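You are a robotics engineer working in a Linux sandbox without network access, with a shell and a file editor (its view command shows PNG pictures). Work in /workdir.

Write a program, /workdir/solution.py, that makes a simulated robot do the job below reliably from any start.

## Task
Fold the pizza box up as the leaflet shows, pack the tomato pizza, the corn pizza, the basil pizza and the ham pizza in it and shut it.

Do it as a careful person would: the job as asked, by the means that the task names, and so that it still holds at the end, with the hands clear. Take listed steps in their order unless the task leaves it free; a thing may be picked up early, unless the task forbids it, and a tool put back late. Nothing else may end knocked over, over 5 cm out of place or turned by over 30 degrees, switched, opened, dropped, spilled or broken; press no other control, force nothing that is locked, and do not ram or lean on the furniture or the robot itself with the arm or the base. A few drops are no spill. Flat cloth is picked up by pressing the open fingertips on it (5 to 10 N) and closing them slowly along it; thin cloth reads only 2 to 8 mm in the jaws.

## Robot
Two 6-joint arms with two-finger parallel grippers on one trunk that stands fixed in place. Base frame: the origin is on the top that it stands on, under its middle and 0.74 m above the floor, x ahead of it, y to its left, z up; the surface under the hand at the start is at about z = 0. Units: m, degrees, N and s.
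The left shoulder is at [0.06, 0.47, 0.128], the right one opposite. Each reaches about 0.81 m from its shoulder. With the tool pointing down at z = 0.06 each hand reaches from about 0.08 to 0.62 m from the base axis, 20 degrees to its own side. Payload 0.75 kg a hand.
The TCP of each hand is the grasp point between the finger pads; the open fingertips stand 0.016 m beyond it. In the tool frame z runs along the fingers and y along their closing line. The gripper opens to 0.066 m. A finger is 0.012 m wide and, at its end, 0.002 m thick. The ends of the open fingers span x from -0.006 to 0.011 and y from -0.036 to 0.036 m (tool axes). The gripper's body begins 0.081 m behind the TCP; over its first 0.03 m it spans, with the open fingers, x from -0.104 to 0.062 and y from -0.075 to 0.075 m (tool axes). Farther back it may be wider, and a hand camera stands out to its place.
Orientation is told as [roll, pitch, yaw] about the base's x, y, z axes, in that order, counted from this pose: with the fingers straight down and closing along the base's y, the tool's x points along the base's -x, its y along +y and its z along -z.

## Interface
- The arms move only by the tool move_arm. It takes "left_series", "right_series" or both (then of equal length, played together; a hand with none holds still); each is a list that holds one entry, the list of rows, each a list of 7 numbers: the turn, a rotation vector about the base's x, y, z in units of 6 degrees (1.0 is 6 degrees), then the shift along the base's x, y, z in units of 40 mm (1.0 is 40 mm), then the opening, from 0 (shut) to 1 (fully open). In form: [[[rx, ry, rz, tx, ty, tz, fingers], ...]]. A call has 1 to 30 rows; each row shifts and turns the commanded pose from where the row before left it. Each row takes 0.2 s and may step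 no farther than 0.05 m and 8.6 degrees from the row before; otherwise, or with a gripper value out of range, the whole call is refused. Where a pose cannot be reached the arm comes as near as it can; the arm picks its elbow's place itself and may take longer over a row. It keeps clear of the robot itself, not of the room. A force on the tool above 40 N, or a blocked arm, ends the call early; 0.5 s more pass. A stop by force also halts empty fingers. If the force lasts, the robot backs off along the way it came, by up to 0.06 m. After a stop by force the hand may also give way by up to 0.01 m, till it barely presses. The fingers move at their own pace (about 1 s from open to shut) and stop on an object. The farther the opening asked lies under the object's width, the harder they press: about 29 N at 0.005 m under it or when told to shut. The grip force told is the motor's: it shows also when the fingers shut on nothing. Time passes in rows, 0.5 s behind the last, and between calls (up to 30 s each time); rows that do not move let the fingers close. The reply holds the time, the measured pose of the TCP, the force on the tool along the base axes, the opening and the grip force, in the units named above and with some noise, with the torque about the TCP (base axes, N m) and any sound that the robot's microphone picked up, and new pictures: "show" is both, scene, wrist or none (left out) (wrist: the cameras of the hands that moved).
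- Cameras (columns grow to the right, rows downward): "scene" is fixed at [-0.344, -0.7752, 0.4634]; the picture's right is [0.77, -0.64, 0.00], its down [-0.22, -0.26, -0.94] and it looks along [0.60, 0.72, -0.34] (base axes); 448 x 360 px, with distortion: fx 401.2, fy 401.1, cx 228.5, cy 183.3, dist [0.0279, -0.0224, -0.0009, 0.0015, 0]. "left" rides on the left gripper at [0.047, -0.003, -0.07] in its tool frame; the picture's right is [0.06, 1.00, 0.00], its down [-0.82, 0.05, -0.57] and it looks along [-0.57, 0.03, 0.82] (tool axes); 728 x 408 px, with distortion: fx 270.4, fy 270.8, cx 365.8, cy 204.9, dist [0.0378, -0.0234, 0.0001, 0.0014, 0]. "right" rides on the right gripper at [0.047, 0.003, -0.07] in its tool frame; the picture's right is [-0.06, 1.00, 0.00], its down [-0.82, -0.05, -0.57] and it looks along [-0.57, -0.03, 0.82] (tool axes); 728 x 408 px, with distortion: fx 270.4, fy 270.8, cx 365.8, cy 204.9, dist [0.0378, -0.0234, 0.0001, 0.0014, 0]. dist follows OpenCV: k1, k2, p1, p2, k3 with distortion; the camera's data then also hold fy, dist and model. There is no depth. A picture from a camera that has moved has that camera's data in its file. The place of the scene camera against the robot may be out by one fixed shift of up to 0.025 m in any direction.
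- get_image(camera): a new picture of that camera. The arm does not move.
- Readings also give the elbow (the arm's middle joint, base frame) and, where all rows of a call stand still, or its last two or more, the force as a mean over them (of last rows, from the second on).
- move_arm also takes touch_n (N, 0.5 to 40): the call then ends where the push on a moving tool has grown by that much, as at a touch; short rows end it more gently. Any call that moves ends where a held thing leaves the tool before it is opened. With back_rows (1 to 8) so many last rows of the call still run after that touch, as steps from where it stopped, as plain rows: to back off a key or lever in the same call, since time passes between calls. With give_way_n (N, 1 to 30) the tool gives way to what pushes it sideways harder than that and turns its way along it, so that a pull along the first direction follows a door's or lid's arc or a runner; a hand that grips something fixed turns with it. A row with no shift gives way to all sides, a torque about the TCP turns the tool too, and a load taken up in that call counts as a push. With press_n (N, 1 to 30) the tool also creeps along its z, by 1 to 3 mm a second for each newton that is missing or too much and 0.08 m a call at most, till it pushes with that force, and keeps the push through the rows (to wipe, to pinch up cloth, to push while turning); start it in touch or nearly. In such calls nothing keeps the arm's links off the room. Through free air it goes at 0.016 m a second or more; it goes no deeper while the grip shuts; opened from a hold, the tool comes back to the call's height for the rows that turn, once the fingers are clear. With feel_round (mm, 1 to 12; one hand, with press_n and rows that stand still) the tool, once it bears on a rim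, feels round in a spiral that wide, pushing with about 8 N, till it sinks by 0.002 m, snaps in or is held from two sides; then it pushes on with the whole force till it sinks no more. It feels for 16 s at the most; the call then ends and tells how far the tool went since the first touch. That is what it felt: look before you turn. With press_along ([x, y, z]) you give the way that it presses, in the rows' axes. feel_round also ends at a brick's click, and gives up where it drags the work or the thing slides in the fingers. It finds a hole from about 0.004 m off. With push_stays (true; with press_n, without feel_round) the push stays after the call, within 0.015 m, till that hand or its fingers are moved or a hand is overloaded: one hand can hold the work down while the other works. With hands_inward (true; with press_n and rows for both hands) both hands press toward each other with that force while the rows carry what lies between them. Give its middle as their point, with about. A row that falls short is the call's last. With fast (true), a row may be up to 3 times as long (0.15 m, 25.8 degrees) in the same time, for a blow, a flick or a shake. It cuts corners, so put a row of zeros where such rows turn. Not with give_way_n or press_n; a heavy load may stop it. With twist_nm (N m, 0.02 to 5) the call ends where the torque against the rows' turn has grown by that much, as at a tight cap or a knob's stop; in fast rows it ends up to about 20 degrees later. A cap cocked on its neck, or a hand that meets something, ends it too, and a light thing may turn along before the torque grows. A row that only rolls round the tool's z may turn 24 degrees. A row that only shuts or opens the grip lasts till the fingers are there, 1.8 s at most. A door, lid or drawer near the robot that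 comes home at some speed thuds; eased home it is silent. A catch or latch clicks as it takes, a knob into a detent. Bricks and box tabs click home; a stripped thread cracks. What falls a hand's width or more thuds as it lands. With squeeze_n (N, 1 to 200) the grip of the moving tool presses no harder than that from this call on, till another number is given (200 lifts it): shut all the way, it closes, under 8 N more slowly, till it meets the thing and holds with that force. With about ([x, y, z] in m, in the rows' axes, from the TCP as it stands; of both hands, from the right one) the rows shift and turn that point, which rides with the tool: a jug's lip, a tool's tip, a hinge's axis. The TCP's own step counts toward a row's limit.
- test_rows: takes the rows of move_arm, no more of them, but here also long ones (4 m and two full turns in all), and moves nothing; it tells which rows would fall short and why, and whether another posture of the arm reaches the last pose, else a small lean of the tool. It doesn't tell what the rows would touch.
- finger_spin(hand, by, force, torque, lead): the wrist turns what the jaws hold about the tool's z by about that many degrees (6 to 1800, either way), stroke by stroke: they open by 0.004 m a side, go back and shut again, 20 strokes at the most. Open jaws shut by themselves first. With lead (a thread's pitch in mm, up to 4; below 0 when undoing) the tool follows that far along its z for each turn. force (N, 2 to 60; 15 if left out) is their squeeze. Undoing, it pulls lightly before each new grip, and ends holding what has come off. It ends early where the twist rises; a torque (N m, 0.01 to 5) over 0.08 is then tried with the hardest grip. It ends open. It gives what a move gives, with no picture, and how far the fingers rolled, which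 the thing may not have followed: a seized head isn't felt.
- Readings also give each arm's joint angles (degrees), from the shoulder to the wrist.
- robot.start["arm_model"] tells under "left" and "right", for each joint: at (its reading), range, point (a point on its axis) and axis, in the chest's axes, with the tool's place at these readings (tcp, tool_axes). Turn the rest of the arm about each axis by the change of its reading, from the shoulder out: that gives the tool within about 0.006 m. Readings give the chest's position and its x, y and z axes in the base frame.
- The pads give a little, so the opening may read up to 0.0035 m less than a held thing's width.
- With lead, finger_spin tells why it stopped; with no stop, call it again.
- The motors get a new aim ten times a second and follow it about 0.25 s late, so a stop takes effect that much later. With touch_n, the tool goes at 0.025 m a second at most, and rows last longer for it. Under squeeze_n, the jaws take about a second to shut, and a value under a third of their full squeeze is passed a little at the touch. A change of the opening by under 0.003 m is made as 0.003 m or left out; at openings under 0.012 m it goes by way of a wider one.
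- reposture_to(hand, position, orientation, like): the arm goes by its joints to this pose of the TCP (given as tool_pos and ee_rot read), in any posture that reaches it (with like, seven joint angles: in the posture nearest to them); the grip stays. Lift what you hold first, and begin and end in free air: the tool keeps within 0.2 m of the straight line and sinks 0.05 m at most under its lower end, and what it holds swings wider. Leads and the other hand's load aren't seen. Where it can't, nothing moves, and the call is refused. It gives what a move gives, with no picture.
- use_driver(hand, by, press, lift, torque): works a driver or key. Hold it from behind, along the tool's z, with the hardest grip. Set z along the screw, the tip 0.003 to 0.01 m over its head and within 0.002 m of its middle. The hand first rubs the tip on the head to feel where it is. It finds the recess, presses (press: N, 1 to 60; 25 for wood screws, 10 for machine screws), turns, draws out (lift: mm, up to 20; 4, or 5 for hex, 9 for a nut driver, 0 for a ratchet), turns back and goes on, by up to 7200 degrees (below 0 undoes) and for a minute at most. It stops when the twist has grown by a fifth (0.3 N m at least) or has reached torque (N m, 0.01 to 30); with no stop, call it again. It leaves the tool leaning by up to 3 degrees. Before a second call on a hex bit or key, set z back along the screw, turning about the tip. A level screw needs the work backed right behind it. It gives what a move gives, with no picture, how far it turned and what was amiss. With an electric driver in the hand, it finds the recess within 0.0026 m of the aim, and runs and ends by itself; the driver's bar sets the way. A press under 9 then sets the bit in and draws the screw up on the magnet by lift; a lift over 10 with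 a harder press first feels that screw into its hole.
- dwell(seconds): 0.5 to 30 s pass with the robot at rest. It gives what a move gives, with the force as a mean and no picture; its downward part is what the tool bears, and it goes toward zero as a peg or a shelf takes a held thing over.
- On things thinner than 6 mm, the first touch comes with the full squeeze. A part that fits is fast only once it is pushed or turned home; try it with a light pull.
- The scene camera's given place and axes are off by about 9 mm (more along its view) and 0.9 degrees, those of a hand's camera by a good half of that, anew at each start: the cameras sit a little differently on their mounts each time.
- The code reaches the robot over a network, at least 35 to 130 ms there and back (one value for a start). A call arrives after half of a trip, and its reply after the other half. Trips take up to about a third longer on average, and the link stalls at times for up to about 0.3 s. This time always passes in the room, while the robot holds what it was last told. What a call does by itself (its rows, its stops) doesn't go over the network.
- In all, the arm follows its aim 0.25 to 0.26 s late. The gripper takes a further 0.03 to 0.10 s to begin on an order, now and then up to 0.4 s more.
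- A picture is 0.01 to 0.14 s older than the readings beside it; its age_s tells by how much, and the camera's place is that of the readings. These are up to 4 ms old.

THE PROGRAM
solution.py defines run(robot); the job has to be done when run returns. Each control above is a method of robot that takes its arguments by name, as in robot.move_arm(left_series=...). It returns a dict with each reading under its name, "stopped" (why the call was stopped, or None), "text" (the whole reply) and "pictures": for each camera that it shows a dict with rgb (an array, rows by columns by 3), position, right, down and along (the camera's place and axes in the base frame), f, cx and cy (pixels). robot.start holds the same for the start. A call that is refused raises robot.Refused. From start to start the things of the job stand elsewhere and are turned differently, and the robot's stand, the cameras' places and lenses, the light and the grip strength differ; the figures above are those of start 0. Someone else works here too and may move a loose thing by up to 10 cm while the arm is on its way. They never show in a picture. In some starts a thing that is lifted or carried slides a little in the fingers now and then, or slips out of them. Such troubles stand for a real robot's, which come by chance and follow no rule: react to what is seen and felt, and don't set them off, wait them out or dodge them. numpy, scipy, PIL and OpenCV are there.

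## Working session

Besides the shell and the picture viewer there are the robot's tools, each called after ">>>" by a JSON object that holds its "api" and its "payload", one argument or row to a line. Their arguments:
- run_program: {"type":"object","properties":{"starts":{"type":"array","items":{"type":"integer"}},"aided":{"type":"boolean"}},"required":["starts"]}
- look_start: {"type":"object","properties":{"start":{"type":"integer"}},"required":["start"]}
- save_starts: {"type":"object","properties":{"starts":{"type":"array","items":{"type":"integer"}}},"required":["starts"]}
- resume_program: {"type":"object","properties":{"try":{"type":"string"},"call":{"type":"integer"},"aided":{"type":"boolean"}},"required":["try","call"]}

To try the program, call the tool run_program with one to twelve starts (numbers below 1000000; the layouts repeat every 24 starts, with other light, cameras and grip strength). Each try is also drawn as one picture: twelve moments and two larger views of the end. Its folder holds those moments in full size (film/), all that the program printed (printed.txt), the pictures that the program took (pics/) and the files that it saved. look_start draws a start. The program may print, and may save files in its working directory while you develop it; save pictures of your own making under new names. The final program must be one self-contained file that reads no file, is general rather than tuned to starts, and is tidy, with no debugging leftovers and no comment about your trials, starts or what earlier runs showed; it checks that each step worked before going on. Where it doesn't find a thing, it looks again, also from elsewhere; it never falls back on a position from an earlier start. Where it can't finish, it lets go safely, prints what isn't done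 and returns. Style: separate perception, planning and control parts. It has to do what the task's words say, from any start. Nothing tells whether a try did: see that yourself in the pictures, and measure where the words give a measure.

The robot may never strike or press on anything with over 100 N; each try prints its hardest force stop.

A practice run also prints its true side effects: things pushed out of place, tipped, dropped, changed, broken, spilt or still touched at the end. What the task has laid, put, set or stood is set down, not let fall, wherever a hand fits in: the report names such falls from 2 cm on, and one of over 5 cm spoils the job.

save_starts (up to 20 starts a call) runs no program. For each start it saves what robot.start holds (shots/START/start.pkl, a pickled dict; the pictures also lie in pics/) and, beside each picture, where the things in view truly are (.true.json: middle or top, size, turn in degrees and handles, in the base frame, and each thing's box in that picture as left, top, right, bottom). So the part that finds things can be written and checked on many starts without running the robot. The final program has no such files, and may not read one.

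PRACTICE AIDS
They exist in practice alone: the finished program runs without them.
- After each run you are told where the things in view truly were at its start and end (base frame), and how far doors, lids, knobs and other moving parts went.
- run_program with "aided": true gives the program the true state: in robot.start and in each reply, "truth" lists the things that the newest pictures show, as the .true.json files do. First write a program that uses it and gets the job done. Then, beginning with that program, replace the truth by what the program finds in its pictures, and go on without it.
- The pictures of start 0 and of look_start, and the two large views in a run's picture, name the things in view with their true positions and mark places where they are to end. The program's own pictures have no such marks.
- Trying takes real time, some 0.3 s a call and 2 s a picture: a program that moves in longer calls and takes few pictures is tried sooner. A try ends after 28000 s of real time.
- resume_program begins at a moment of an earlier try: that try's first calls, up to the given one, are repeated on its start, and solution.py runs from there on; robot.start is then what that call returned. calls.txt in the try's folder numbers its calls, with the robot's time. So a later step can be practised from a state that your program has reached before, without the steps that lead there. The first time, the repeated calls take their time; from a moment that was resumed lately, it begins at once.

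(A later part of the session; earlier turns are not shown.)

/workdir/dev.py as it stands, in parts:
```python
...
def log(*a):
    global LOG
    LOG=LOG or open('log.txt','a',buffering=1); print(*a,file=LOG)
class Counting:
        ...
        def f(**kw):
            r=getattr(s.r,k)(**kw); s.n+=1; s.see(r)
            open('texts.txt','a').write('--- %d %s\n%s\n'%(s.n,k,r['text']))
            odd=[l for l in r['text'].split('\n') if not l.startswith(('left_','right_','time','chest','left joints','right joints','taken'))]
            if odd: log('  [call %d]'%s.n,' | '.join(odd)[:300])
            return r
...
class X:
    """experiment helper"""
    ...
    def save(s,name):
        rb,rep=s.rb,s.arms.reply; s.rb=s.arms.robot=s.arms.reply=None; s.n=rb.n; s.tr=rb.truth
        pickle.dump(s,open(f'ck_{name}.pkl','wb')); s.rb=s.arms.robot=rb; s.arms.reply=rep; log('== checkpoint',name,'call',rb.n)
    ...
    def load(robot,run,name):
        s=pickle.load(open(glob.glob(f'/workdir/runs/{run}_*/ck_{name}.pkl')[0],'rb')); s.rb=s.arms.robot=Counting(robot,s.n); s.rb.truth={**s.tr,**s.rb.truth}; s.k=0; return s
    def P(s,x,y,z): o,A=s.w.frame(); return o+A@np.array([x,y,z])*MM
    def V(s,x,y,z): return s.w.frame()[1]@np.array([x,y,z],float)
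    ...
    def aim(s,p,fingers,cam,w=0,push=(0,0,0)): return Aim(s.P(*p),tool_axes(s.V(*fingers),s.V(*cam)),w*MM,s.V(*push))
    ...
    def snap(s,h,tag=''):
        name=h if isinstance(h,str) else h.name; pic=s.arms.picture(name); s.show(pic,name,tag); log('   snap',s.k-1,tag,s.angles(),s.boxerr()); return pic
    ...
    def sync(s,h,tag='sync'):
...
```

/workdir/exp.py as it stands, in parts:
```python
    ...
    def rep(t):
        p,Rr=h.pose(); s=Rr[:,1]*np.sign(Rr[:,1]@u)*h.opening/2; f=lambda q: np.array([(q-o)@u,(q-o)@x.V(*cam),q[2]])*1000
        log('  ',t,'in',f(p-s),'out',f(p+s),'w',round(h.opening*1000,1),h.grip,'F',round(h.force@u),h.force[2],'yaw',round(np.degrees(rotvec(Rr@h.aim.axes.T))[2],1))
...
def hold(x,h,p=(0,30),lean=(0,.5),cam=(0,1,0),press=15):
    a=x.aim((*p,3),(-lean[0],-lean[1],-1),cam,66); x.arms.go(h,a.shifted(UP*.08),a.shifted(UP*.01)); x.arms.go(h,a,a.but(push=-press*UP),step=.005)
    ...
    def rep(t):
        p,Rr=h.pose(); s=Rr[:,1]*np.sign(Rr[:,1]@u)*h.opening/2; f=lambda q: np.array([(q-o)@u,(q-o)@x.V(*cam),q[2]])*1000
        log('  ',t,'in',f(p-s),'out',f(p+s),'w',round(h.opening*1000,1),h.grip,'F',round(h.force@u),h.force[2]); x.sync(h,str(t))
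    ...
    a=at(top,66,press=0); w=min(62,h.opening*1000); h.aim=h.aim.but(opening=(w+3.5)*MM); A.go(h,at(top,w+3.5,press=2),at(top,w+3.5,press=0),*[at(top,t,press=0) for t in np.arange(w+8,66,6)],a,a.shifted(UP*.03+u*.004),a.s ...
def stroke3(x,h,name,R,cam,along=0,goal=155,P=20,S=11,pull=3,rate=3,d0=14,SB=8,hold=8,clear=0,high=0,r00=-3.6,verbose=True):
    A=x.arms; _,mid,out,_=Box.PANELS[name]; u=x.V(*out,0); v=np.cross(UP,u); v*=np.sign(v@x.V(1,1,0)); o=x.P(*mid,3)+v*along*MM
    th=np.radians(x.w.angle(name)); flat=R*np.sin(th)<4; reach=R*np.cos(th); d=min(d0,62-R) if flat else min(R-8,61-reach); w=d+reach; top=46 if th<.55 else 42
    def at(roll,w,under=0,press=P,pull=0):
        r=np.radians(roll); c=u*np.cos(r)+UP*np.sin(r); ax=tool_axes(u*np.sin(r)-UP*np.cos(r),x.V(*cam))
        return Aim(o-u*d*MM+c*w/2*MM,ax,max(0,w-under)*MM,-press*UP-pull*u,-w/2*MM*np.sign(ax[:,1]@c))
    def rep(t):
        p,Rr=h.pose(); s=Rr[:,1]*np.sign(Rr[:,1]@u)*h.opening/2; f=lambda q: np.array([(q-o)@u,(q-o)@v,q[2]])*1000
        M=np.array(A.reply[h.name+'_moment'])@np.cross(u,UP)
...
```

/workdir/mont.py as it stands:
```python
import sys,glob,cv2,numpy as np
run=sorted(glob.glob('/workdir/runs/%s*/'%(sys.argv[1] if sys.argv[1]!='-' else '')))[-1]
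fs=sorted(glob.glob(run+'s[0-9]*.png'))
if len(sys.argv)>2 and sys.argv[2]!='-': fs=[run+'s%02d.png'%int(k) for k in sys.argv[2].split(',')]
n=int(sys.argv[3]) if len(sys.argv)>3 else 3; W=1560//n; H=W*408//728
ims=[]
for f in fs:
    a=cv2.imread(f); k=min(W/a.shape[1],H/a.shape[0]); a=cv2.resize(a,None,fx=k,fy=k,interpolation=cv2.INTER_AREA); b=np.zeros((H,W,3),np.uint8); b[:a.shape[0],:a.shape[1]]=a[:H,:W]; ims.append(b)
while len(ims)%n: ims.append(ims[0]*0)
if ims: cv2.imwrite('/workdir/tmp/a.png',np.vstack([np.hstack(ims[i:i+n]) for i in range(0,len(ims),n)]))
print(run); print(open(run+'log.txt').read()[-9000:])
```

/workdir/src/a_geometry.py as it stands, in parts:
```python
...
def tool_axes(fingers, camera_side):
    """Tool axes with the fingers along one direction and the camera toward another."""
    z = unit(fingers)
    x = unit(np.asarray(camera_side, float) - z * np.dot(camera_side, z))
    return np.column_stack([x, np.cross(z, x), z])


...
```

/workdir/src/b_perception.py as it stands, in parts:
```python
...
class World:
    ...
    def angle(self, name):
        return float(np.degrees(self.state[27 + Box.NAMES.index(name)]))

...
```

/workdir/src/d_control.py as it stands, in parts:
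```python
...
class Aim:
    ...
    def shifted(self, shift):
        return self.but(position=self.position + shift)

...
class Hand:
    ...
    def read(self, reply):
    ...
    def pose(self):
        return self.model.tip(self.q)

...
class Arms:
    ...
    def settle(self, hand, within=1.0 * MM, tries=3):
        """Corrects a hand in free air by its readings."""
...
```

>>> {"api": "resume_program", "payload": {
  "try": "063_start0",
  "call": 488,
  "aided": true
}}

```text
start 0: the program ran to its end; ended at 947 s after 8 calls; force stops 0; side effects: pizza box left dust is still touched; picture: runs/064_start0/film.png
truly, at the start (base frame, m): pizza box middle [0.188, 0.071, 0.002], turned 29.0 degrees; tomato pizza middle [0.112, -0.203, 0.021], turned -85.0 degrees; pizza box inside top [0.187, 0.072, 0.003], turned 29.0 degrees; corn pizza middle [0.115, -0.297, 0.021], turned -2.0 degrees; basil pizza middle [0.219, -0.292, 0.021], turned 94.0 degrees; ham pizza middle [0.215, -0.198, 0.021], turned 179.0 degrees; pizza box right lid wing middle [0.164, 0.322, 0.002], turned to 0.0 degrees (shut 90.0, open 0.0); wooden serving board middle [0.165, -0.247, 0.006], turned -88.0 degrees; pizza box right back ear middle [0.229, 0.227, 0.002], turned to 0.0 degrees (shut 90.0, open 0.0); leaflet middle [0.462, 0.102, 0.133], turned -88.0 degrees
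truly, at the end (base frame, m): pizza box middle [0.226, 0.044, 0.123], turned 5.0 degrees; tomato pizza middle [0.112, -0.203, 0.021], turned -85.0 degrees; pizza box inside top [0.226, 0.045, 0.124], turned 5.0 degrees; corn pizza middle [0.115, -0.297, 0.021], turned -2.0 degrees; basil pizza middle [0.219, -0.292, 0.021], turned 94.0 degrees; ham pizza middle [0.215, -0.198, 0.021], turned 179.0 degrees; pizza box left lid wing middle [0.106, 0.264, 0.151], turned to -3.7 degrees (shut 90.0, open 0.0); pizza box wall top middle [0.235, -0.052, 0.155], turned to 83.0 degrees (shut 90.0, open 0.0); pizza box front wall middle [0.234, -0.05, 0.13], turned to 89.5 degrees (shut 90.0, open 0.0); pizza box inner wall middle [0.234, -0.044, 0.132], turned to 96.1 degrees (shut 90.0, open 0.0); pizza box lid middle [0.208, 0.27, 0.148], turned to -6.7 degrees (shut 90.0, open 0.0); pizza box lid flap middle [0.201, 0.356, 0.169], turned to 87.5 degrees (shut 90.0, open 0.0); pizza box left back ear middle [0.162, 0.122, 0.167], turned to 88.0 degrees (shut 90.0, open 0.0); pizza box back wall middle [0.217, 0.159, 0.143], turned to -3.6 degrees (shut 90.0, open 0.0); pizza box left side middle [0.141, 0.032, 0.151], turned to 88.8 degrees (shut 90.0, open 0.0); pizza box right side middle [0.313, 0.047, 0.144], turned to 90.1 degrees (shut 90.0, open 0.0)
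truly, parts that move: pizza box right lid wing turns from 90 (shut) to 0 (open) degrees: 0 at the start, 0 to 54.5 on the way, 26.6 at the end; pizza box right back ear turns from 90 (shut) to 0 (open) degrees: 0 at the start, 0 to 87.6 on the way, 87.2 at the end; pizza box lid flap turns from 90 (shut) to 0 (open) degrees: 88 at the start, 87.5 to 88 on the way, 87.5 at the end; pizza box lid turns from 90 (shut) to 0 (open) degrees: 0.2 at the start, -6.8 to 0.3 on the way, -6.7 at the end; pizza box left lid wing turns from 90 (shut) to 0 (open) degrees: 0.2 at the start, -3.7 to 1.4 on the way, -3.7 at the end; pizza box back wall turns from 90 (shut) to 0 (open) degrees: -0.2 at the start, -3.6 to -0 on the way, -3.6 at the end; pizza box left back ear turns from 90 (shut) to 0 (open) degrees: 88.4 at the start, 88 to 88.4 on the way, 88 at the end; pizza box wall top turns from 90 (shut) to 0 (open) degrees: 83.4 at the start, 83 to 83.4 on the way, 83 at the end
```

```bash
cd /workdir; python3 mont.py - 0,1,3,4 2 | cut -c1-170
```

```text
/workdir/runs/064_start0/
 L tip [-112.2  231.5   95.6] err [-0.1 -0.8 -1.2] [-0.1 -0.1  0.7] w 65.7 0.1 force [ 0.4  0.7 -1.9]
   snap 0  {'near wing': -4, 'lid': -7, 'lid flap': 88, 'back wall': -4} box [ 0.   0.  43.5] 0.0 tilt 11
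   snap 1  {'near wing': -4, 'lid': -7, 'lid flap': 88, 'back wall': -4} box [ 0.   0.  43.5] 0.0 tilt 11
   snap 2  {'near wing': -4, 'lid': -7, 'lid flap': 88, 'back wall': -4} box [ 0.   0.  43.5] 0.0 tilt 11
   snap 3  {'near wing': -4, 'lid': -7, 'lid flap': 88, 'back wall': -4} box [  2.   -0.2 120.5] 0.0 tilt 11
   snap 4  {'near wing': -4, 'lid': -7, 'lid flap': 88, 'back wall': -4} box [  2.   -0.2 120.5] 0.0 tilt 11
   snap 5  {'near wing': -4, 'lid': -7, 'lid flap': 88, 'back wall': -4} box [  2.   -0.2 121.5] 0.0 tilt 11
```

View /workdir/tmp/a.png

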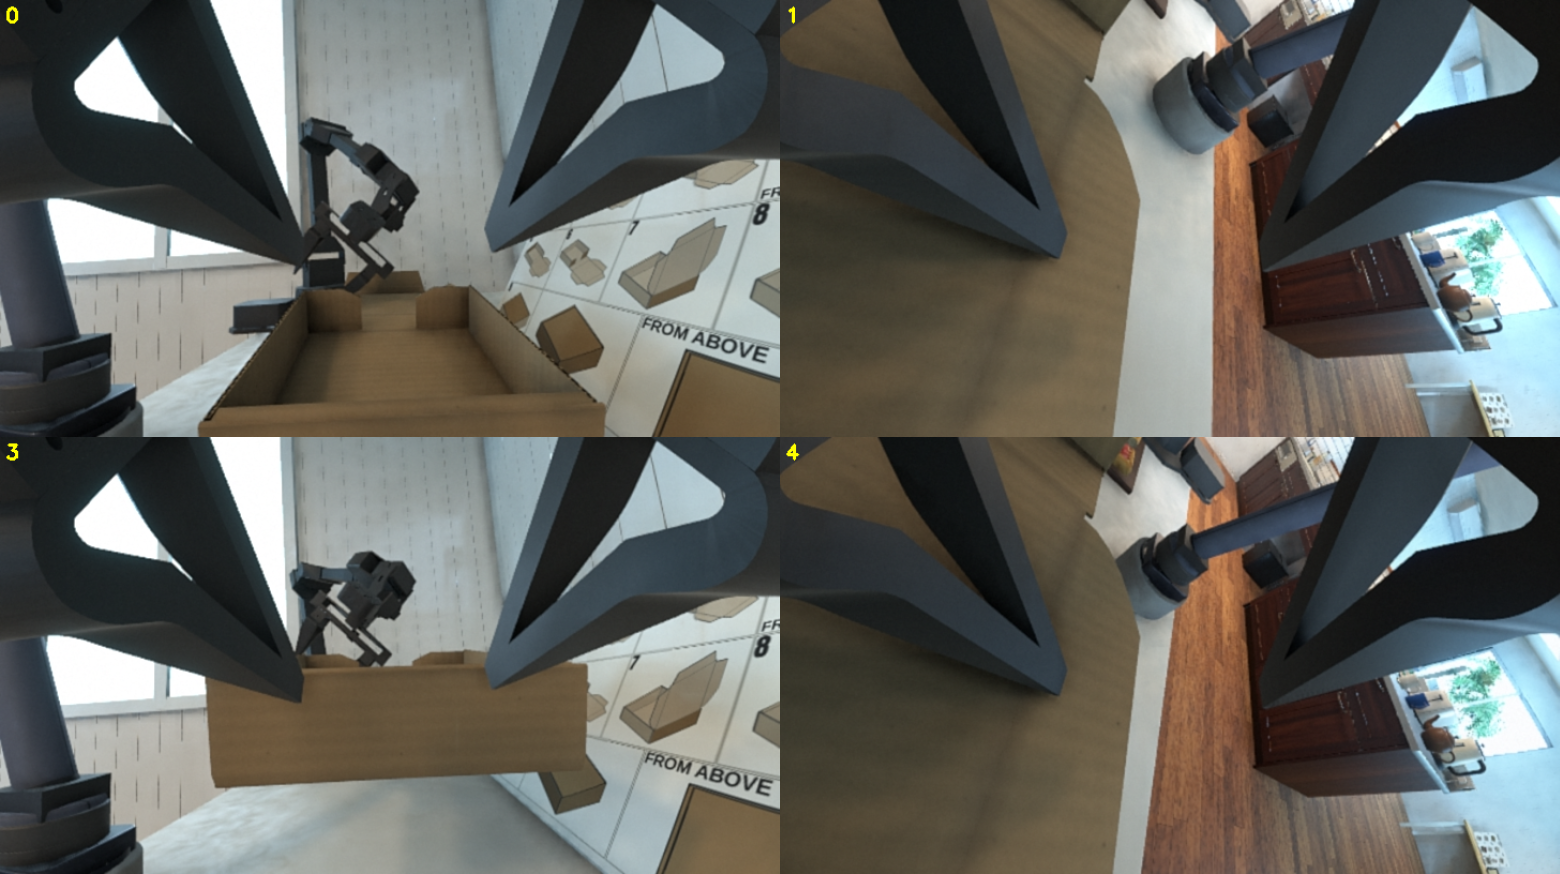

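```bash
cd /workdir; cat > solution.py <<'E'
import sys; sys.path.insert(0,'/workdir')
from exp import *
def run(robot):
    x=X.load(robot,'063','nea'); A=x.arms; F,L=x.F,x.L; h=L; ONLY[:]=['back wall','wing','lid']
    a=L.aim; x.rep(L); x.snap(L,'hang')
    A.go(L,a.but(opening=0),squeeze_n=200); A.go(L,L.aim); x.rep(L); x.snap(L,'shut')
    A.go(L,a); A.go(L,a); x.rep(L); x.snap(L,'open')
    x.rb.dwell(seconds=20); x.snap(L,'waited')
    A.go(L,a.shifted(-UP*.068),step=.01); x.sync(L,'down'); x.rep(L)
    hold(x,F,(0,-30),(0,-.5),(0,-1,0)); 
    for k in range(1,8):
        A.go(L,a.shifted(UP*(-.068+.012*k)),step=.01); x.rep(L); x.snap(L,'up')
E
```

```text
(no output)
```

>>> {"api": "resume_program", "payload": {
  "try": "063_start0",
  "call": 488,
  "aided": true
}}

```text
start 0: the program ran to its end; ended at 985 s after 27 calls; force stops 0; side effects: pizza box is still touched; picture: runs/065_start0/film.png
truly, at the start (base frame, m): pizza box middle [0.188, 0.071, 0.002], turned 29.0 degrees; tomato pizza middle [0.112, -0.203, 0.021], turned -85.0 degrees; pizza box inside top [0.187, 0.072, 0.003], turned 29.0 degrees; corn pizza middle [0.115, -0.297, 0.021], turned -2.0 degrees; basil pizza middle [0.219, -0.292, 0.021], turned 94.0 degrees; ham pizza middle [0.215, -0.198, 0.021], turned 179.0 degrees; pizza box right lid wing middle [0.164, 0.322, 0.002], turned to 0.0 degrees (shut 90.0, open 0.0); wooden serving board middle [0.165, -0.247, 0.006], turned -88.0 degrees; pizza box right back ear middle [0.229, 0.227, 0.002], turned to 0.0 degrees (shut 90.0, open 0.0); leaflet middle [0.462, 0.102, 0.133], turned -88.0 degrees
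truly, at the end (base frame, m): pizza box middle [0.201, 0.044, 0.002], turned 4.0 degrees; tomato pizza middle [0.112, -0.203, 0.021], turned -85.0 degrees; pizza box inside top [0.201, 0.045, 0.003], turned 4.0 degrees; corn pizza middle [0.115, -0.297, 0.021], turned -2.0 degrees; basil pizza middle [0.219, -0.292, 0.021], turned 94.0 degrees; ham pizza middle [0.215, -0.198, 0.021], turned 179.0 degrees; pizza box inner wall middle [0.207, -0.041, 0.028], turned to 96.2 degrees (shut 90.0, open 0.0); pizza box front wall middle [0.208, -0.048, 0.027], turned to 89.5 degrees (shut 90.0, open 0.0); pizza box wall top middle [0.207, -0.045, 0.052], turned to 83.0 degrees (shut 90.0, open 0.0); pizza box left front ear middle [0.15, -0.048, 0.027], turned to 89.6 degrees (shut 90.0, open 0.0); pizza box left side middle [0.114, 0.038, 0.027], turned to 88.8 degrees (shut 90.0, open 0.0); pizza box right side middle [0.287, 0.05, 0.027], turned to 90.1 degrees (shut 90.0, open 0.0); pizza box left lid wing middle [0.084, 0.268, 0.002], turned to -0.1 degrees (shut 90.0, open 0.0); pizza box left back ear middle [0.136, 0.129, 0.027], turned to 87.9 degrees (shut 90.0, open 0.0); pizza box right back ear middle [0.253, 0.137, 0.026], turned to 87.1 degrees (shut 90.0, open 0.0); pizza box lid middle [0.185, 0.272, 0.002], turned to 0.0 degrees (shut 90.0, open 0.0)
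truly, parts that move: pizza box right lid wing turns from 90 (shut) to 0 (open) degrees: 0 at the start, 0 to 26.6 on the way, 26.4 at the end; pizza box right back ear turns from 90 (shut) to 0 (open) degrees: 0 at the start, 0 to 87.2 on the way, 87.1 at the end; pizza box left lid wing turns from 90 (shut) to 0 (open) degrees: -3.2 at the start, -3.7 to -0.1 on the way, -0.1 at the end; pizza box lid turns from 90 (shut) to 0 (open) degrees: -6.8 at the start, -6.9 to 0 on the way, 0 at the end; pizza box lid flap turns from 90 (shut) to 0 (open) degrees: 87.5 at the start, 87.3 to 87.5 on the way, 87.3 at the end; pizza box left back ear turns from 90 (shut) to 0 (open) degrees: 88 at the start, 87.9 to 88 on the way, 87.9 at the end; pizza box back wall turns from 90 (shut) to 0 (open) degrees: -3.3 at the start, -3.7 to -0 on the way, -0 at the end; pizza box left side turns from 90 (shut) to 0 (open) degrees: 88.9 at the start, 88.8 to 88.9 on the way, 88.8 at the end
```

```bash
cd /workdir; python3 mont.py - - | cut -c1-170
```

```text
/workdir/runs/065_start0/
 L tip [-112.2  231.5   95.6] err [-0.1 -0.8 -1.2] [-0.1 -0.1  0.7] w 65.7 0.1 force [ 0.4  0.7 -1.9]
   snap 0 hang {'near wing': -3, 'lid': -7, 'lid flap': 88, 'back wall': -3, 'far wing': 27} box [ 0.   0.  44.5] 0.0 tilt 11
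 L tip [-110.7  231.5   98. ] err [ 1.4 -0.8  1.3] [-0.1 -0.5  0.6] w 0.0 21.8 force [-0.4  0.6 -0.4]
   snap 1 shut {'lid flap': 87, 'far wing': 26} box [-22.9   2.    0.5] -1.0 tilt 0
 L tip [-110.1  230.8   98.4] err [ 2.  -1.5  1.7] [-0.3 -0.7  0.6] w 66.1 0.1 force [-0.1  0.1  0.5]
   snap 2 open {'lid flap': 87, 'far wing': 26} box [-22.9   2.    0.5] -1.0 tilt 0
   snap 3 waited {'lid flap': 87, 'far wing': 26} box [-22.9   2.    0.5] -1.0 tilt 0
   sync 4 down {'lid flap': 87, 'far wing': 26} box [-22.9   2.    0.5] -1.0 tilt 0
 L tip [-93.  229.7  29.3] err [0.1 0.9 0.5] [ 0.  -0.1  0.4] w 66.1 0.1 force [ 0.3 -0.   1.2]
 L tip [-92.7 228.8  41.4] err [0.5 0.1 0.6] [-0.2 -0.4  0.7] w 66.1 0.0 force [-0.2  0.3 -2. ]
   snap 5 up {'lid flap': 87} box [0.  0.  0.5] 0.0 tilt 0
 L tip [-92.3 228.8  53. ] err [0.8 0.  0.2] [-0.2 -0.4  0.6] w 66.1 0.1 force [-0.9 -1.  -2.1]
   snap 6 up {'lid flap': 87} box [0.  0.  0.5] 0.0 tilt 0
 L tip [-92.1 228.3  64.3] err [ 1.  -0.4 -0.4] [-0.2 -0.4  0.6] w 66.1 0.0 force [-0.2 -0.3 -0.6]
   snap 7 up {'lid flap': 87} box [0.  0.  0.5] 0.0 tilt 0
 L tip [-91.7 227.3  75.9] err [ 1.4 -1.4 -0.8] [-0.3 -0.5  0.7] w 66.1 0.1 force [-0.3 -0.6 -2.3]
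   snap 8 up {} box [0.  0.  0.5] 0.0 tilt 0
 L tip [-92.  227.9  88. ] err [ 1.2 -0.9 -0.8] [-0.3 -0.3  0.8] w 66.1 0.0 force [-0.8  1.1 -2. ]
   snap 9 up {} box [0.  0.  0.5] 0.0 tilt 0
 L tip [-92.2 227.5 100.2] err [ 0.9 -1.3 -0.5] [-0.3 -0.3  0.8] w 66.1 0.1 force [ 0.3 -0.5 -1.2]
   snap 10 up {} box [0.  0.  0.5] 0.0 tilt 0
 L tip [-92.2 228.  112.1] err [ 0.9 -0.8 -0.7] [-0.3 -0.3  0.6] w 66.1 0.2 force [ 0.5 -0.4 -2. ]
   snap 11 up {} box [0.  0.  0.5] 0.0 tilt 0
```

```bash
cd /workdir; cat > solution.py <<'E'
import sys; sys.path.insert(0,'/workdir')
from exp import *
def run(robot):
    x=X.load(robot,'060','lid'); A=x.arms; F,L=x.F,x.L; h=L; ONLY[:]=['back wall','wing']; L.bias*=0
    def trial(tag,d,seq):
        u=x.V(-1,0,0); o=x.P(-82,230,3)
        def at(roll,w,under=0,press=18,pull=0):
            r=np.radians(roll); c=u*np.cos(r)+UP*np.sin(r); ax=tool_axes(u*np.sin(r)-UP*np.cos(r),x.V(0,1,0))
            return Aim(o-u*d*MM+c*w/2*MM,ax,max(0,w-under)*MM,-press*UP-pull*u,-w/2*MM*np.sign(ax[:,1]@c))
        r0=seq[0][0]; a=at(r0,66,press=0); A.go(h,a.shifted(UP*.03),a.shifted(UP*.008)); A.settle(h); A.go(h,at(r0,66,press=3),step=.004,squeeze_n=11); zs=[]
        for s in seq:
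            if s=='dwell': x.rb.dwell(seconds=8); continue
            A.go(h,at(*s),degrees=3); p,R=h.pose(); e=R[:,1]*np.sign(R[:,1]@u)*h.opening/2; zs.append((round((p-e-o)@u*1000),round((p-e)[2]*1000,1),round(h.opening*1000),round(h.grip),round(h.force[2]))); last=s
        a=at(last[0],66,press=0); A.go(h,at(last[0],min(66,last[1]+3),press=3),a,a.shifted(UP*.025)); log(tag,zs); x.snap(h,tag)
        if x.rb.fresh['pizza box']['centre'][2]>.003 or x.rb.fresh['pizza box']['tilt']>1: log('STUCK'); A.go(h,h.aim.but(opening=0),squeeze_n=200); A.go(h,h.aim); A.go(h,a.shifted(UP*.025))
        x.sync(h)
    trial('slide',90,[(0,66),(0,50,5),(0,45,5)])
    trial('slide+roll',90,[(0,66),(0,50,5),(46,50,5),'dwell'])
    trial('roll near crease',10,[(8,50),(46,50),'dwell'])
    trial('sq',12,[(-3.6,54,0,3),(-3.6,54),(-3.6,54,5,18,3)])
    trial('sq+8',12,[(-3.6,54,0,3),(-3.6,54),(-3.6,54,5,18,3),(8,54,5,18,3)])
    trial('miss',12,[(2,54,0,3),(2,54),(2,54,5,18,3),(46,50,5),'dwell'])
    trial('full',12,[(-3.6,54,0,3),(-3.6,54),(-3.6,54,5,18,3),(8,54,5,18,3),(46,50,5),'dwell'])
E
```

```text
(no output)
```

>>> {"api": "resume_program", "payload": {
  "try": "060_start0",
  "call": 403,
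  "aided": true
}}

```text
start 0: the program ran to its end; ended at 923 s after 91 calls; force stops 0; side effects: pizza box lid is still touched; picture: runs/066_start0/film.png
truly, at the start (base frame, m): pizza box middle [0.188, 0.071, 0.002], turned 29.0 degrees; tomato pizza middle [0.112, -0.203, 0.021], turned -85.0 degrees; pizza box inside top [0.187, 0.072, 0.003], turned 29.0 degrees; corn pizza middle [0.115, -0.297, 0.021], turned -2.0 degrees; basil pizza middle [0.219, -0.292, 0.021], turned 94.0 degrees; ham pizza middle [0.215, -0.198, 0.021], turned 179.0 degrees; pizza box right lid wing middle [0.164, 0.322, 0.002], turned to 0.0 degrees (shut 90.0, open 0.0); wooden serving board middle [0.165, -0.247, 0.006], turned -88.0 degrees; pizza box right back ear middle [0.229, 0.227, 0.002], turned to 0.0 degrees (shut 90.0, open 0.0); leaflet middle [0.462, 0.102, 0.133], turned -88.0 degrees
truly, at the end (base frame, m): pizza box middle [0.192, 0.018, 0.02], turned 0.0 degrees; tomato pizza middle [0.112, -0.203, 0.021], turned -85.0 degrees; pizza box inside top [0.191, 0.02, 0.022], turned 0.0 degrees; corn pizza middle [0.115, -0.297, 0.021], turned -2.0 degrees; basil pizza middle [0.219, -0.292, 0.021], turned 94.0 degrees; ham pizza middle [0.215, -0.198, 0.021], turned 179.0 degrees; pizza box left lid wing middle [0.089, 0.249, 0.027], turned to 1.1 degrees (shut 90.0, open 0.0); pizza box lid middle [0.19, 0.246, 0.035], turned to -4.3 degrees (shut 90.0, open 0.0); pizza box lid flap middle [0.188, 0.333, 0.056], turned to 87.6 degrees (shut 90.0, open 0.0); pizza box left back ear middle [0.13, 0.104, 0.051], turned to 88.1 degrees (shut 90.0, open 0.0); pizza box back wall middle [0.19, 0.134, 0.034], turned to -2.9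 degrees (shut 90.0, open 0.0); pizza box right lid wing middle [0.291, 0.249, 0.044], turned to 0.3 degrees (shut 90.0, open 0.0); wooden serving board middle [0.165, -0.247, 0.006], turned -88.0 degrees; pizza box right back ear middle [0.247, 0.104, 0.061], turned to 87.3 degrees (shut 90.0, open 0.0); pizza box left side middle [0.103, 0.015, 0.038], turned to 88.9 degrees (shut 90.0, open 0.0); pizza box wall top middle [0.188, -0.076, 0.059], turned to 83.1 degrees (shut 90.0, open 0.0)
truly, parts that move: pizza box right lid wing turns from 90 (shut) to 0 (open) degrees: 0 at the start, -1.5 to 0.4 on the way, 0.3 at the end; pizza box right back ear turns from 90 (shut) to 0 (open) degrees: 0 at the start, 0 to 87.6 on the way, 87.3 at the end; pizza box lid flap turns from 90 (shut) to 0 (open) degrees: 88 at the start, 87.6 to 88 on the way, 87.6 at the end; pizza box lid turns from 90 (shut) to 0 (open) degrees: 0.2 at the start, -6.4 to 0.2 on the way, -4.3 at the end; pizza box left lid wing turns from 90 (shut) to 0 (open) degrees: 0.2 at the start, 0.2 to 1.6 on the way, 1.1 at the end; pizza box back wall turns from 90 (shut) to 0 (open) degrees: -0.2 at the start, -3.7 to -0 on the way, -2.9 at the end; pizza box left back ear turns from 90 (shut) to 0 (open) degrees: 88.4 at the start, 88.1 to 88.4 on the way, 88.1 at the end; pizza box wall top turns from 90 (shut) to 0 (open) degrees: 83.4 at the start, 83.1 to 83.4 on the way, 83.1 at the end
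```

```bash
cd /workdir; python3 mont.py - - | cut -c1-200 | grep -v sync
```

```text
/workdir/runs/066_start0/
slide [(-89, np.float64(2.4), 66, 0, 12), (-88, np.float64(2.5), 45, 1, 10), (-87, np.float64(2.4), 40, 1, 14)]
   snap 0 slide {} box [ 1.  -1.   0.5] -1.0 tilt 0
slide+roll [(-92, np.float64(2.3), 66, 1, 16), (-92, np.float64(2.7), 49, 9, 22), (-92, np.float64(3.1), 44, 0, 11)]
   snap 2 slide+roll {} box [ 0.1 -1.  18.5] 0.0 tilt 11
STUCK
roll near crease [(-8, np.float64(2.3), 50, 0, 15), (-8, np.float64(3.1), 48, 0, 15)]
   snap 4 roll near crease {'back wall': -1} box [-29.   -1.   24.5] 0.0 tilt 12
STUCK
sq [(-12, np.float64(3.1), 54, 0, 0), (-12, np.float64(2.5), 54, 0, 15), (-9, np.float64(2.1), 51, 7, 11)]
   snap 6 sq {'near wing': 1} box [-2.9 -2.1  0.5] 0.0 tilt 0
sq+8 [(-11, np.float64(2.9), 54, 0, 0), (-13, np.float64(2.7), 54, 0, 14), (-8, np.float64(2.4), 49, 3, 15), (-8, np.float64(2.6), 49, 0, 13)]
   snap 8 sq+8 {'near wing': 1} box [3.  0.1 0.5] 0.0 tilt 0
miss [(-12, np.float64(2.5), 56, 0, 3), (-11, np.float64(2.3), 53, 0, 18), (-11, np.float64(2.3), 49, 0, 19), (-11, np.float64(3.1), 47, 0, 17)]
   snap 10 miss {'near wing': 1, 'back wall': -2} box [ 3.  -0.9 16.5] 0.0 tilt 8
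STUCK
full [(-8, np.float64(2.2), 55, 1, 5), (-8, np.float64(2.1), 55, 1, 19), (-7, np.float64(2.2), 51, 6, 20), (-7, np.float64(2.4), 48, 0, 17), (-7, np.float64(2.9), 43, 0, 9)]
   snap 12 full {'near wing': 1, 'back wall': -2} box [19.   1.7 14.5] 2.0 tilt 7
STUCK
```

```bash
cd /workdir; python3 - <<'E'
s=open('solution.py').read()
s=s[:s.index("    trial('slide'")].replace("round((p-e)[2]*1000,1)","float(round((p-e)[2]*1000,1))")
s+='''    trial('46 nodwell',30,[(8,50),(46,50)])
    trial('3 dwell',30,[(3,50),'dwell'])
    trial('30 dwell',30,[(8,50),(30,50),'dwell'])
    trial('40 dwell',30,[(8,50),(40,50),'dwell'])
    trial('43 dwell',30,[(8,50),(43,50),'dwell'])
    trial('46 dwell light',30,[(8,50,0,6),(46,50,0,6),'dwell'])
    trial('46 dwell back',30,[(8,50),(46,50),'dwell',(25,50)])
    trial('46 dwell w20',30,[(8,20),(46,20),'dwell'])
    trial('46 dwell w66',30,[(8,66),(46,66),'dwell'])
'''
open('solution.py','w').write(s)
E
```

```text
(no output)
```

>>> {"api": "resume_program", "payload": {
  "try": "060_start0",
  "call": 403,
  "aided": true
}}

```text
start 0: the program ran to its end; ended at 963 s after 102 calls; force stops 0; side effects: pizza box lid is still touched; picture: runs/067_start0/film.png
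truly, at the start (base frame, m): pizza box middle [0.188, 0.071, 0.002], turned 29.0 degrees; tomato pizza middle [0.112, -0.203, 0.021], turned -85.0 degrees; pizza box inside top [0.187, 0.072, 0.003], turned 29.0 degrees; corn pizza middle [0.115, -0.297, 0.021], turned -2.0 degrees; basil pizza middle [0.219, -0.292, 0.021], turned 94.0 degrees; ham pizza middle [0.215, -0.198, 0.021], turned 179.0 degrees; pizza box right lid wing middle [0.164, 0.322, 0.002], turned to 0.0 degrees (shut 90.0, open 0.0); wooden serving board middle [0.165, -0.247, 0.006], turned -88.0 degrees; pizza box right back ear middle [0.229, 0.227, 0.002], turned to 0.0 degrees (shut 90.0, open 0.0); leaflet middle [0.462, 0.102, 0.133], turned -88.0 degrees
truly, at the end (base frame, m): pizza box middle [0.228, 0.018, 0.029], turned 0.0 degrees; tomato pizza middle [0.112, -0.203, 0.021], turned -85.0 degrees; pizza box inside top [0.227, 0.019, 0.031], turned 0.0 degrees; corn pizza middle [0.115, -0.297, 0.021], turned -2.0 degrees; basil pizza middle [0.219, -0.292, 0.021], turned 94.0 degrees; ham pizza middle [0.215, -0.198, 0.021], turned 179.0 degrees; pizza box left lid wing middle [0.128, 0.25, 0.018], turned to 1.4 degrees (shut 90.0, open 0.0); pizza box lid middle [0.227, 0.245, 0.039], turned to -3.8 degrees (shut 90.0, open 0.0); pizza box lid flap middle [0.224, 0.333, 0.058], turned to 87.6 degrees (shut 90.0, open 0.0); pizza box back wall middle [0.226, 0.134, 0.039], turned to -2.8 degrees (shut 90.0, open 0.0); pizza box left back ear middle [0.163, 0.104, 0.05], turned to 88.2 degrees (shut 90.0, open 0.0); pizza box right lid wing middle [0.327, 0.248, 0.061], turned to 0.4 degrees (shut 90.0, open 0.0); pizza box right back ear middle [0.278, 0.104, 0.075], turned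 to 87.3 degrees (shut 90.0, open 0.0); wooden serving board middle [0.165, -0.247, 0.006], turned -88.0 degrees; pizza box left side middle [0.137, 0.016, 0.035], turned to 88.8 degrees (shut 90.0, open 0.0); pizza box wall top middle [0.218, -0.075, 0.069], turned to 83.0 degrees (shut 90.0, open 0.0)
truly, parts that move: pizza box right lid wing turns from 90 (shut) to 0 (open) degrees: 0 at the start, 0 to 0.5 on the way, 0.4 at the end; pizza box right back ear turns from 90 (shut) to 0 (open) degrees: 0 at the start, 0 to 87.6 on the way, 87.3 at the end; pizza box lid flap turns from 90 (shut) to 0 (open) degrees: 88 at the start, 87.6 to 88 on the way, 87.6 at the end; pizza box lid turns from 90 (shut) to 0 (open) degrees: 0.2 at the start, -6.2 to 0.3 on the way, -3.8 at the end; pizza box left lid wing turns from 90 (shut) to 0 (open) degrees: 0.2 at the start, 0.2 to 1.4 on the way, 1.4 at the end; pizza box back wall turns from 90 (shut) to 0 (open) degrees: -0.2 at the start, -3.6 to -0 on the way, -2.8 at the end; pizza box left back ear turns from 90 (shut) to 0 (open) degrees: 88.4 at the start, 88.2 to 88.4 on the way, 88.2 at the end; pizza box wall top turns from 90 (shut) to 0 (open) degrees: 83.4 at the start, 83 to 83.4 on the way, 83 at the end
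```

```bash
cd /workdir; python3 mont.py - - | cut -c1-200 | grep -v sync
```

```text
/workdir/runs/067_start0/
46 nodwell [(-26, 2.3, 52, 0, 20), (-27, 3.1, 49, 0, 11)]
   snap 0 46 nodwell {'back wall': -2} box [ 4.   1.1 20.5] 0.0 tilt 9
STUCK
3 dwell [(-27, 2.5, 49, 0, 16)]
   snap 2 3 dwell {'near wing': 1} box [11.  -0.6  0.5] 0.0 tilt 0
30 dwell [(-27, 2.5, 49, 0, 22), (-27, 3.1, 48, 0, 20)]
   snap 4 30 dwell {'near wing': 1} box [ 1.1 -2.   0.5] 0.0 tilt 0
40 dwell [(-26, 2.5, 51, 0, 22), (-26, 3.5, 50, 0, 20)]
   snap 6 40 dwell {'near wing': 1} box [ 0.  -1.   0.5] 0.0 tilt 0
43 dwell [(-27, 2.4, 51, 0, 24), (-28, 3.6, 50, 0, 20)]
   snap 8 43 dwell {'near wing': 1} box [ 1.  -1.   0.5] 1.0 tilt 0
46 dwell light [(-27, 2.5, 51, 0, 10), (-27, 4.0, 50, 0, 9)]
   snap 10 46 dwell light {'near wing': 1} box [ 0.  -1.   0.5] 0.0 tilt 0
46 dwell back [(-25, 2.3, 49, 0, 18), (-26, 3.7, 48, 0, 12), (-26, 2.9, 48, 0, 14)]
   snap 12 46 dwell back {'near wing': 1} box [ 2.  -2.   0.5] -1.0 tilt 0
46 dwell w20 [(-30, 2.7, 30, 0, 13), (-31, 3.2, 18, 0, 16)]
   snap 14 46 dwell w20 {'near wing': 1, 'back wall': -2} box [ 3.   0.1 23.5] 0.0 tilt 11
STUCK
46 dwell w66 [(-30, 2.6, 65, 0, 17), (-30, 3.2, 64, 0, 15)]
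   snap 16 46 dwell w66 {'near wing': 1, 'back wall': -2} box [10.   0.3 19.5] 1.0 tilt 9
STUCK
```

```bash
cd /workdir; python3 - <<'E'
s=open('exp.py').read()
s=s[:s.index("def stroke3")]
s+='''def stroke3(x,h,name,R,cam,along=0,goal=155,P=20,S=12,pull=3,rate=4,dmax=19,SB=9,hold=8,clear=0,high=0,top=42,cal=True):
    A=x.arms; _,mid,out,_=Box.PANELS[name]; u=x.V(*out,0); v=np.cross(UP,u); v*=np.sign(v@x.V(1,1,0)); o=x.P(*mid,3)+v*along*MM
    th=np.radians(x.w.angle(name)); rise=R*np.sin(th); flat=th<np.radians(14); reach=R*np.cos(th); d=min(dmax if flat else R-8,61-reach); w=d+reach; dz=dr=0
    def at(roll,w,under=0,press=P,pull=0,side=-1):
        r=np.radians(roll+dr); c=u*np.cos(r)+UP*np.sin(r); ax=tool_axes(u*np.sin(r)-UP*np.cos(r),x.V(*cam))
        return Aim(o-u*d*MM+c*w/2*MM+UP*dz*MM,ax,max(0,w-under)*MM,-press*UP-pull*u,side*w/2*MM*np.sign(ax[:,1]@c))
    def tips():
        p,Rr=h.pose(); s=Rr[:,1]*np.sign(Rr[:,1]@u)*h.opening/2; f=lambda q: np.array([(q-o)@u,(q-o)@v,q[2]])*1000; return f(p-s),f(p+s)
    def rep(t):
        M=np.array(A.reply[h.name+'_moment'])@np.cross(u,UP); i,e=tips()
        log('  ',t,'in',i,'out',e,'w',round(h.opening*1000,1),h.grip,'F',round(h.force@u),h.force[2],'lever',round((M-.016*h.force@u)/max(h.force[2],1)*1000))
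    a=at(0,66,press=0); b=a.shifted(u*clear*MM)
    A.go(h,b.shifted(UP*(.025+high*MM+rise*MM)),b.shifted(UP*.008)); A.settle(h); clear and A.go(h,a.shifted(UP*.006),step=.004)
    if rise<2.5 and cal:
        c=at(-6,66,press=0,side=1); c=c.shifted(UP*.0039); A.go(h,c,c.but(push=-7*UP),step=.004); zo=tips()[1][2]; rep('outer')
    A.go(h,at(0,66,press=0),at(0,66,press=7),step=.004); zi=tips()[0][2]-3; rep('inner')
    dz=zi+.2; r0=-np.degrees(max(0,2.6-rise)/w)
    if rise<2.5 and cal: dr=np.degrees((zo-zi)/66)
    span=lambda r: d*np.cos(np.radians(r))+np.sqrt(max(0,R*R-(rise+d*np.sin(np.radians(r)))**2))
    A.go(h,at(0,66),at(0,w+2),at(r0,w+2),at(r0,w,1),at(r0,w,1),squeeze_n=S if flat else SB); rep('near')
    A.go(h,at(r0,w,8,pull=pull*flat),at(r0,w,8,pull=pull*flat)); rep('sq')
    be=np.radians(goal); end=(d*np.sin(be)+1.5*np.cos(be)+1.5)/np.sin(be-np.radians(top))
    if flat:
        off=h.opening*1000-w; A.go(h,*[at(r,span(r)+off,8,pull=pull*(r<30)) for r in (*range(2,top-2,rate),top)])
    else:
        roll=r0
        for nxt in [*range(12,top-5,12),top]:
            w=max(end,h.opening*1000+max(-6,span(nxt)-span(roll))); A.go(h,at(nxt,w,min(6,w-end)),degrees=3); roll=nxt
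    rep('rolled')
    for k in range(10 if h.grip>2 or not flat else 0):
        w=h.opening*1000
        if w<end+1 or (k and w>last-.7): break
        last=w; t=max(end,w-2); A.go(h,at(top,t,min(6,t-end)),squeeze_n=12)
    rep(f'top d={d:.0f} end={end:.1f}'); x.rb.dwell(seconds=hold); x.sync(h,'top')
    a=at(top-5,66,press=0); w=min(62,h.opening*1000); h.aim=h.aim.but(opening=(w+3.5)*MM); A.go(h,at(top,w+3.5,press=3),*[at(top,t,press=0) for t in np.arange(w+8,66,6)],a,a.shifted(UP*.03+u*.004),a.shifted(UP*(.07+high*MM)))
'''
open('exp.py','w').write(s)
E
cat > solution.py <<'E'
import sys; sys.path.insert(0,'/workdir')
from exp import *
def run(robot):
    x=X.load(robot,'060','lid'); A=x.arms; F,L=x.F,x.L; h=L; ONLY[:]=['back wall','wing']; L.bias*=0
    for n,cam,along,goal in (('far wing',(0,1,0),0,88),('near wing',(0,1,0),0,88)):
        for k in range(3):
            a=x.w.angle(n)
            if a>goal: break
            stroke3(x,L,n,42,cam,along,160); x.sync(L,n)
        x.save(n[:3])
E
```

```text
(no output)
```

>>> {"api": "resume_program", "payload": {
  "try": "060_start0",
  "call": 403,
  "aided": true
}}

```text
start 0: the program ran to its end; ended at 934 s after 75 calls; force stops 0; side effects: none; picture: runs/068_start0/film.png
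truly, at the start (base frame, m): pizza box middle [0.188, 0.071, 0.002], turned 29.0 degrees; tomato pizza middle [0.112, -0.203, 0.021], turned -85.0 degrees; pizza box inside top [0.187, 0.072, 0.003], turned 29.0 degrees; corn pizza middle [0.115, -0.297, 0.021], turned -2.0 degrees; basil pizza middle [0.219, -0.292, 0.021], turned 94.0 degrees; ham pizza middle [0.215, -0.198, 0.021], turned 179.0 degrees; pizza box right lid wing middle [0.164, 0.322, 0.002], turned to 0.0 degrees (shut 90.0, open 0.0); wooden serving board middle [0.165, -0.247, 0.006], turned -88.0 degrees; pizza box right back ear middle [0.229, 0.227, 0.002], turned to 0.0 degrees (shut 90.0, open 0.0); leaflet middle [0.462, 0.102, 0.133], turned -88.0 degrees
truly, at the end (base frame, m): pizza box middle [0.178, 0.024, 0.002], turned 0.0 degrees; tomato pizza middle [0.112, -0.203, 0.021], turned -85.0 degrees; pizza box inside top [0.178, 0.026, 0.003], turned 0.0 degrees; corn pizza middle [0.115, -0.297, 0.021], turned -2.0 degrees; basil pizza middle [0.219, -0.292, 0.021], turned 94.0 degrees; ham pizza middle [0.215, -0.198, 0.021], turned 179.0 degrees; pizza box left lid wing middle [0.078, 0.256, 0.002], turned to 0.2 degrees (shut 90.0, open 0.0); pizza box lid middle [0.179, 0.252, 0.002], turned to 0.0 degrees (shut 90.0, open 0.0); pizza box lid flap middle [0.18, 0.339, 0.022], turned to 87.9 degrees (shut 90.0, open 0.0); pizza box left back ear middle [0.12, 0.113, 0.027], turned to 88.3 degrees (shut 90.0, open 0.0); pizza box back wall middle [0.179, 0.141, 0.002], turned to -0.1 degrees (shut 90.0, open 0.0); wooden serving board middle [0.165, -0.247, 0.006], turned -88.0 degrees; pizza box right back ear middle [0.237, 0.113, 0.027], turned to 87.5 degrees (shut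 90.0, open 0.0); pizza box right lid wing middle [0.281, 0.255, 0.002], turned to 0.3 degrees (shut 90.0, open 0.0); pizza box left side middle [0.091, 0.024, 0.027], turned to 88.9 degrees (shut 90.0, open 0.0); pizza box wall top middle [0.178, -0.064, 0.052], turned to 83.1 degrees (shut 90.0, open 0.0)
truly, parts that move: pizza box right lid wing turns from 90 (shut) to 0 (open) degrees: 0 at the start, -0.3 to 0.4 on the way, 0.3 at the end; pizza box right back ear turns from 90 (shut) to 0 (open) degrees: 0 at the start, 0 to 87.6 on the way, 87.5 at the end; pizza box lid flap turns from 90 (shut) to 0 (open) degrees: 88 at the start, 87.9 to 88 on the way, 87.9 at the end; pizza box lid turns from 90 (shut) to 0 (open) degrees: 0.2 at the start, 0 to 0.2 on the way, 0 at the end; pizza box left lid wing turns from 90 (shut) to 0 (open) degrees: 0.2 at the start, 0.1 to 0.4 on the way, 0.2 at the end; pizza box back wall turns from 90 (shut) to 0 (open) degrees: -0.2 at the start, -0.2 to -0 on the way, -0.1 at the end; pizza box left back ear turns from 90 (shut) to 0 (open) degrees: 88.4 at the start, 88.3 to 88.4 on the way, 88.3 at the end; pizza box wall top turns from 90 (shut) to 0 (open) degrees: 83.4 at the start, 83.1 to 83.4 on the way, 83.1 at the end
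```

```bash
cd /workdir; python3 mont.py - - | cut -c1-170
```

```text
/workdir/runs/068_start0/
   outer in [-19.4   1.2   7.3] out [46.3  1.4  0.4] w 66.1 0.0 F 0 3.6 lever 36
   inner in [-20.3   1.3   2.9] out [45.4  1.1  2.6] w 65.7 0.1 F 1 2.4 lever -9
   near in [-19.3   1.3   2.7] out [44.2  1.2  0.8] w 63.5 8.7 F 1 14.6 lever -11
   sq in [-19.1   1.3   2.6] out [44.   1.2  0.7] w 63.1 10.4 F 3 17.2 lever -16
   rolled in [-20.1   1.8   3.3] out [16.7  1.9 35.8] w 49.0 0.0 F -6 21.8 lever -17
   top d=19 end=7.5 in [-20.1   1.8   3.3] out [16.7  1.9 35.8] w 49.0 0.0 F -6 21.8 lever -17
   sync 0 top {} box [0.  0.  0.5] 0.0 tilt 0
   sync 1 far wing {} box [0.  0.  0.5] 0.0 tilt 0
   outer in [-18.8   0.9   6.7] out [46.3  1.2  0.2] w 65.4 0.0 F 2 6.5 lever 24
   inner in [-20.1   0.5   2.8] out [45.6  0.4  2.7] w 65.7 0.8 F 0 7.3 lever -35
   near in [-17.8   0.7   3.7] out [41.9  0.4  2.8] w 59.7 0.0 F -3 17.6 lever 35
   sq in [-12.4   0.7   3.3] out [41.6  0.5  2.5] w 54.0 2.2 F 4 16.3 lever 32
   rolled in [-16.5   2.1   3.3] out [11.4  2.3 27.9] w 37.2 0.0 F -1 14.6 lever -7
   top d=19 end=7.5 in [-16.5   2.1   3.3] out [11.4  2.3 27.9] w 37.2 0.0 F -1 14.6 lever -7
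   sync 2 top {} box [-3.  -0.1  0.5] 1.0 tilt 0
   sync 3 far wing {} box [-2.  -2.   0.5] 0.0 tilt 0
   outer in [-18.5   0.3   7.2] out [47.2  0.3  0.3] w 66.1 0.0 F 0 4.5 lever 42
   inner in [-19.9  -0.7   2.8] out [46.2 -1.   2.7] w 66.1 0.0 F 0 2.0 lever -38
   near in [-16.9  -0.6   3.9] out [42.4 -1.1  2.6] w 59.3 0.0 F -2 19.4 lever 35
   sq in [-11.   -0.5   3.6] out [42.2 -1.   2.7] w 53.2 1.4 F 3 15.6 lever 33
   rolled in [-17.4   1.7   3.4] out [12.5  2.  29.8] w 39.9 0.0 F 2 13.4 lever -7
   top d=19 end=7.5 in [-17.4   1.7   3.4] out [12.5  2.  29.8] w 39.9 0.0 F 2 13.4 lever -7
   sync 4 top {} box [-6.  -0.1  0.5] 1.0 tilt 0
   sync 5 far wing {} box [-1.  -1.   0.5] 0.0 tilt 0
== checkpoint far call 442
   outer in [-19.3   0.2   6.5] out [45.7  0.4 -0.3] w 65.4 0.0 F 0 0.8 lever 15
   inner in [-18.4   0.8   2.2] out [47.   0.6  2.2] w 65.4 0.1 F 1 2.2 lever -48
   near in [-18.5   0.8   2.4] out [43.1  0.8  0.7] w 61.6 0.0 F 0 16.3 lever -33
   sq in [-18.    1.    2.1] out [38.5  0.9  0.2] w 56.6 11.1 F -1 18.2 lever -27
   rolled in [-18.    0.3   3.6] out [12.8  0.1 30.6] w 41.0 0.1 F -2 15.2 lever -11
   top d=19 end=7.5 in [-18.    0.3   3.6] out [12.8  0.1 30.6] w 41.0 0.1 F -2 15.2 lever -11
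   sync 6 top {} box [-1.   1.   0.5] 0.0 tilt 0
   sync 7 near wing {} box [ 0.  -1.   0.5] 0.0 tilt 0
   outer in [-17.7   1.4   6.4] out [47.7  1.8 -0.4] w 65.7 0.1 F 0 11.7 lever 35
   inner in [-19.3   0.4   2.3] out [46.4  0.2  2.2] w 65.7 0.0 F 1 12.2 lever -29
   near in [-19.4   0.7   2.2] out [40.6  0.5  0.3] w 60.0 1.1 F -1 19.0 lever -30
   sq in [-19.    0.7   2.1] out [38.   0.5 -0.1] w 57.0 11.4 F 0 17.0 lever -20
   rolled in [-18.5   0.    3.5] out [12.  -0.2 30.5] w 40.7 0.0 F -4 15.3 lever -12
   top d=19 end=7.5 in [-18.5   0.    3.5] out [12.  -0.2 30.5] w 40.7 0.0 F -4 15.3 lever -12
   sync 8 top {} box [-0.   1.   0.5] 0.0 tilt 0
   sync 9 near wing {} box [0.  0.  0.5] 0.0 tilt 0
   outer in [-18.   -0.4   6.1] out [47.4 -0.3 -0.4] w 65.7 0.1 F 1 12.7 lever 34
   inner in [-20.2  -1.5   2.4] out [45.5 -2.   2.3] w 65.7 0.5 F 0 6.5 lever -42
   near in [-20.   -1.3   2.1] out [40.  -1.7  0.3] w 60.0 0.7 F -1 13.6 lever -35
   sq in [-19.5  -1.2   2.1] out [39.  -1.6  0.1] w 58.5 9.8 F 0 12.9 lever -27
   rolled in [-19.4  -2.1   3.4] out [13.3 -2.3 32.4] w 43.7 0.2 F -1 16.8 lever -10
   top d=19 end=7.5 in [-19.4  -2.1   3.4] out [13.3 -2.3 32.4] w 43.7 0.2 F -1 16.8 lever -10
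   sync 10 top {} box [-1.  -0.   0.5] 0.0 tilt 0
   sync 11 near wing {} box [0.  0.  0.5] 0.0 tilt 0
== checkpoint nea call 478
```

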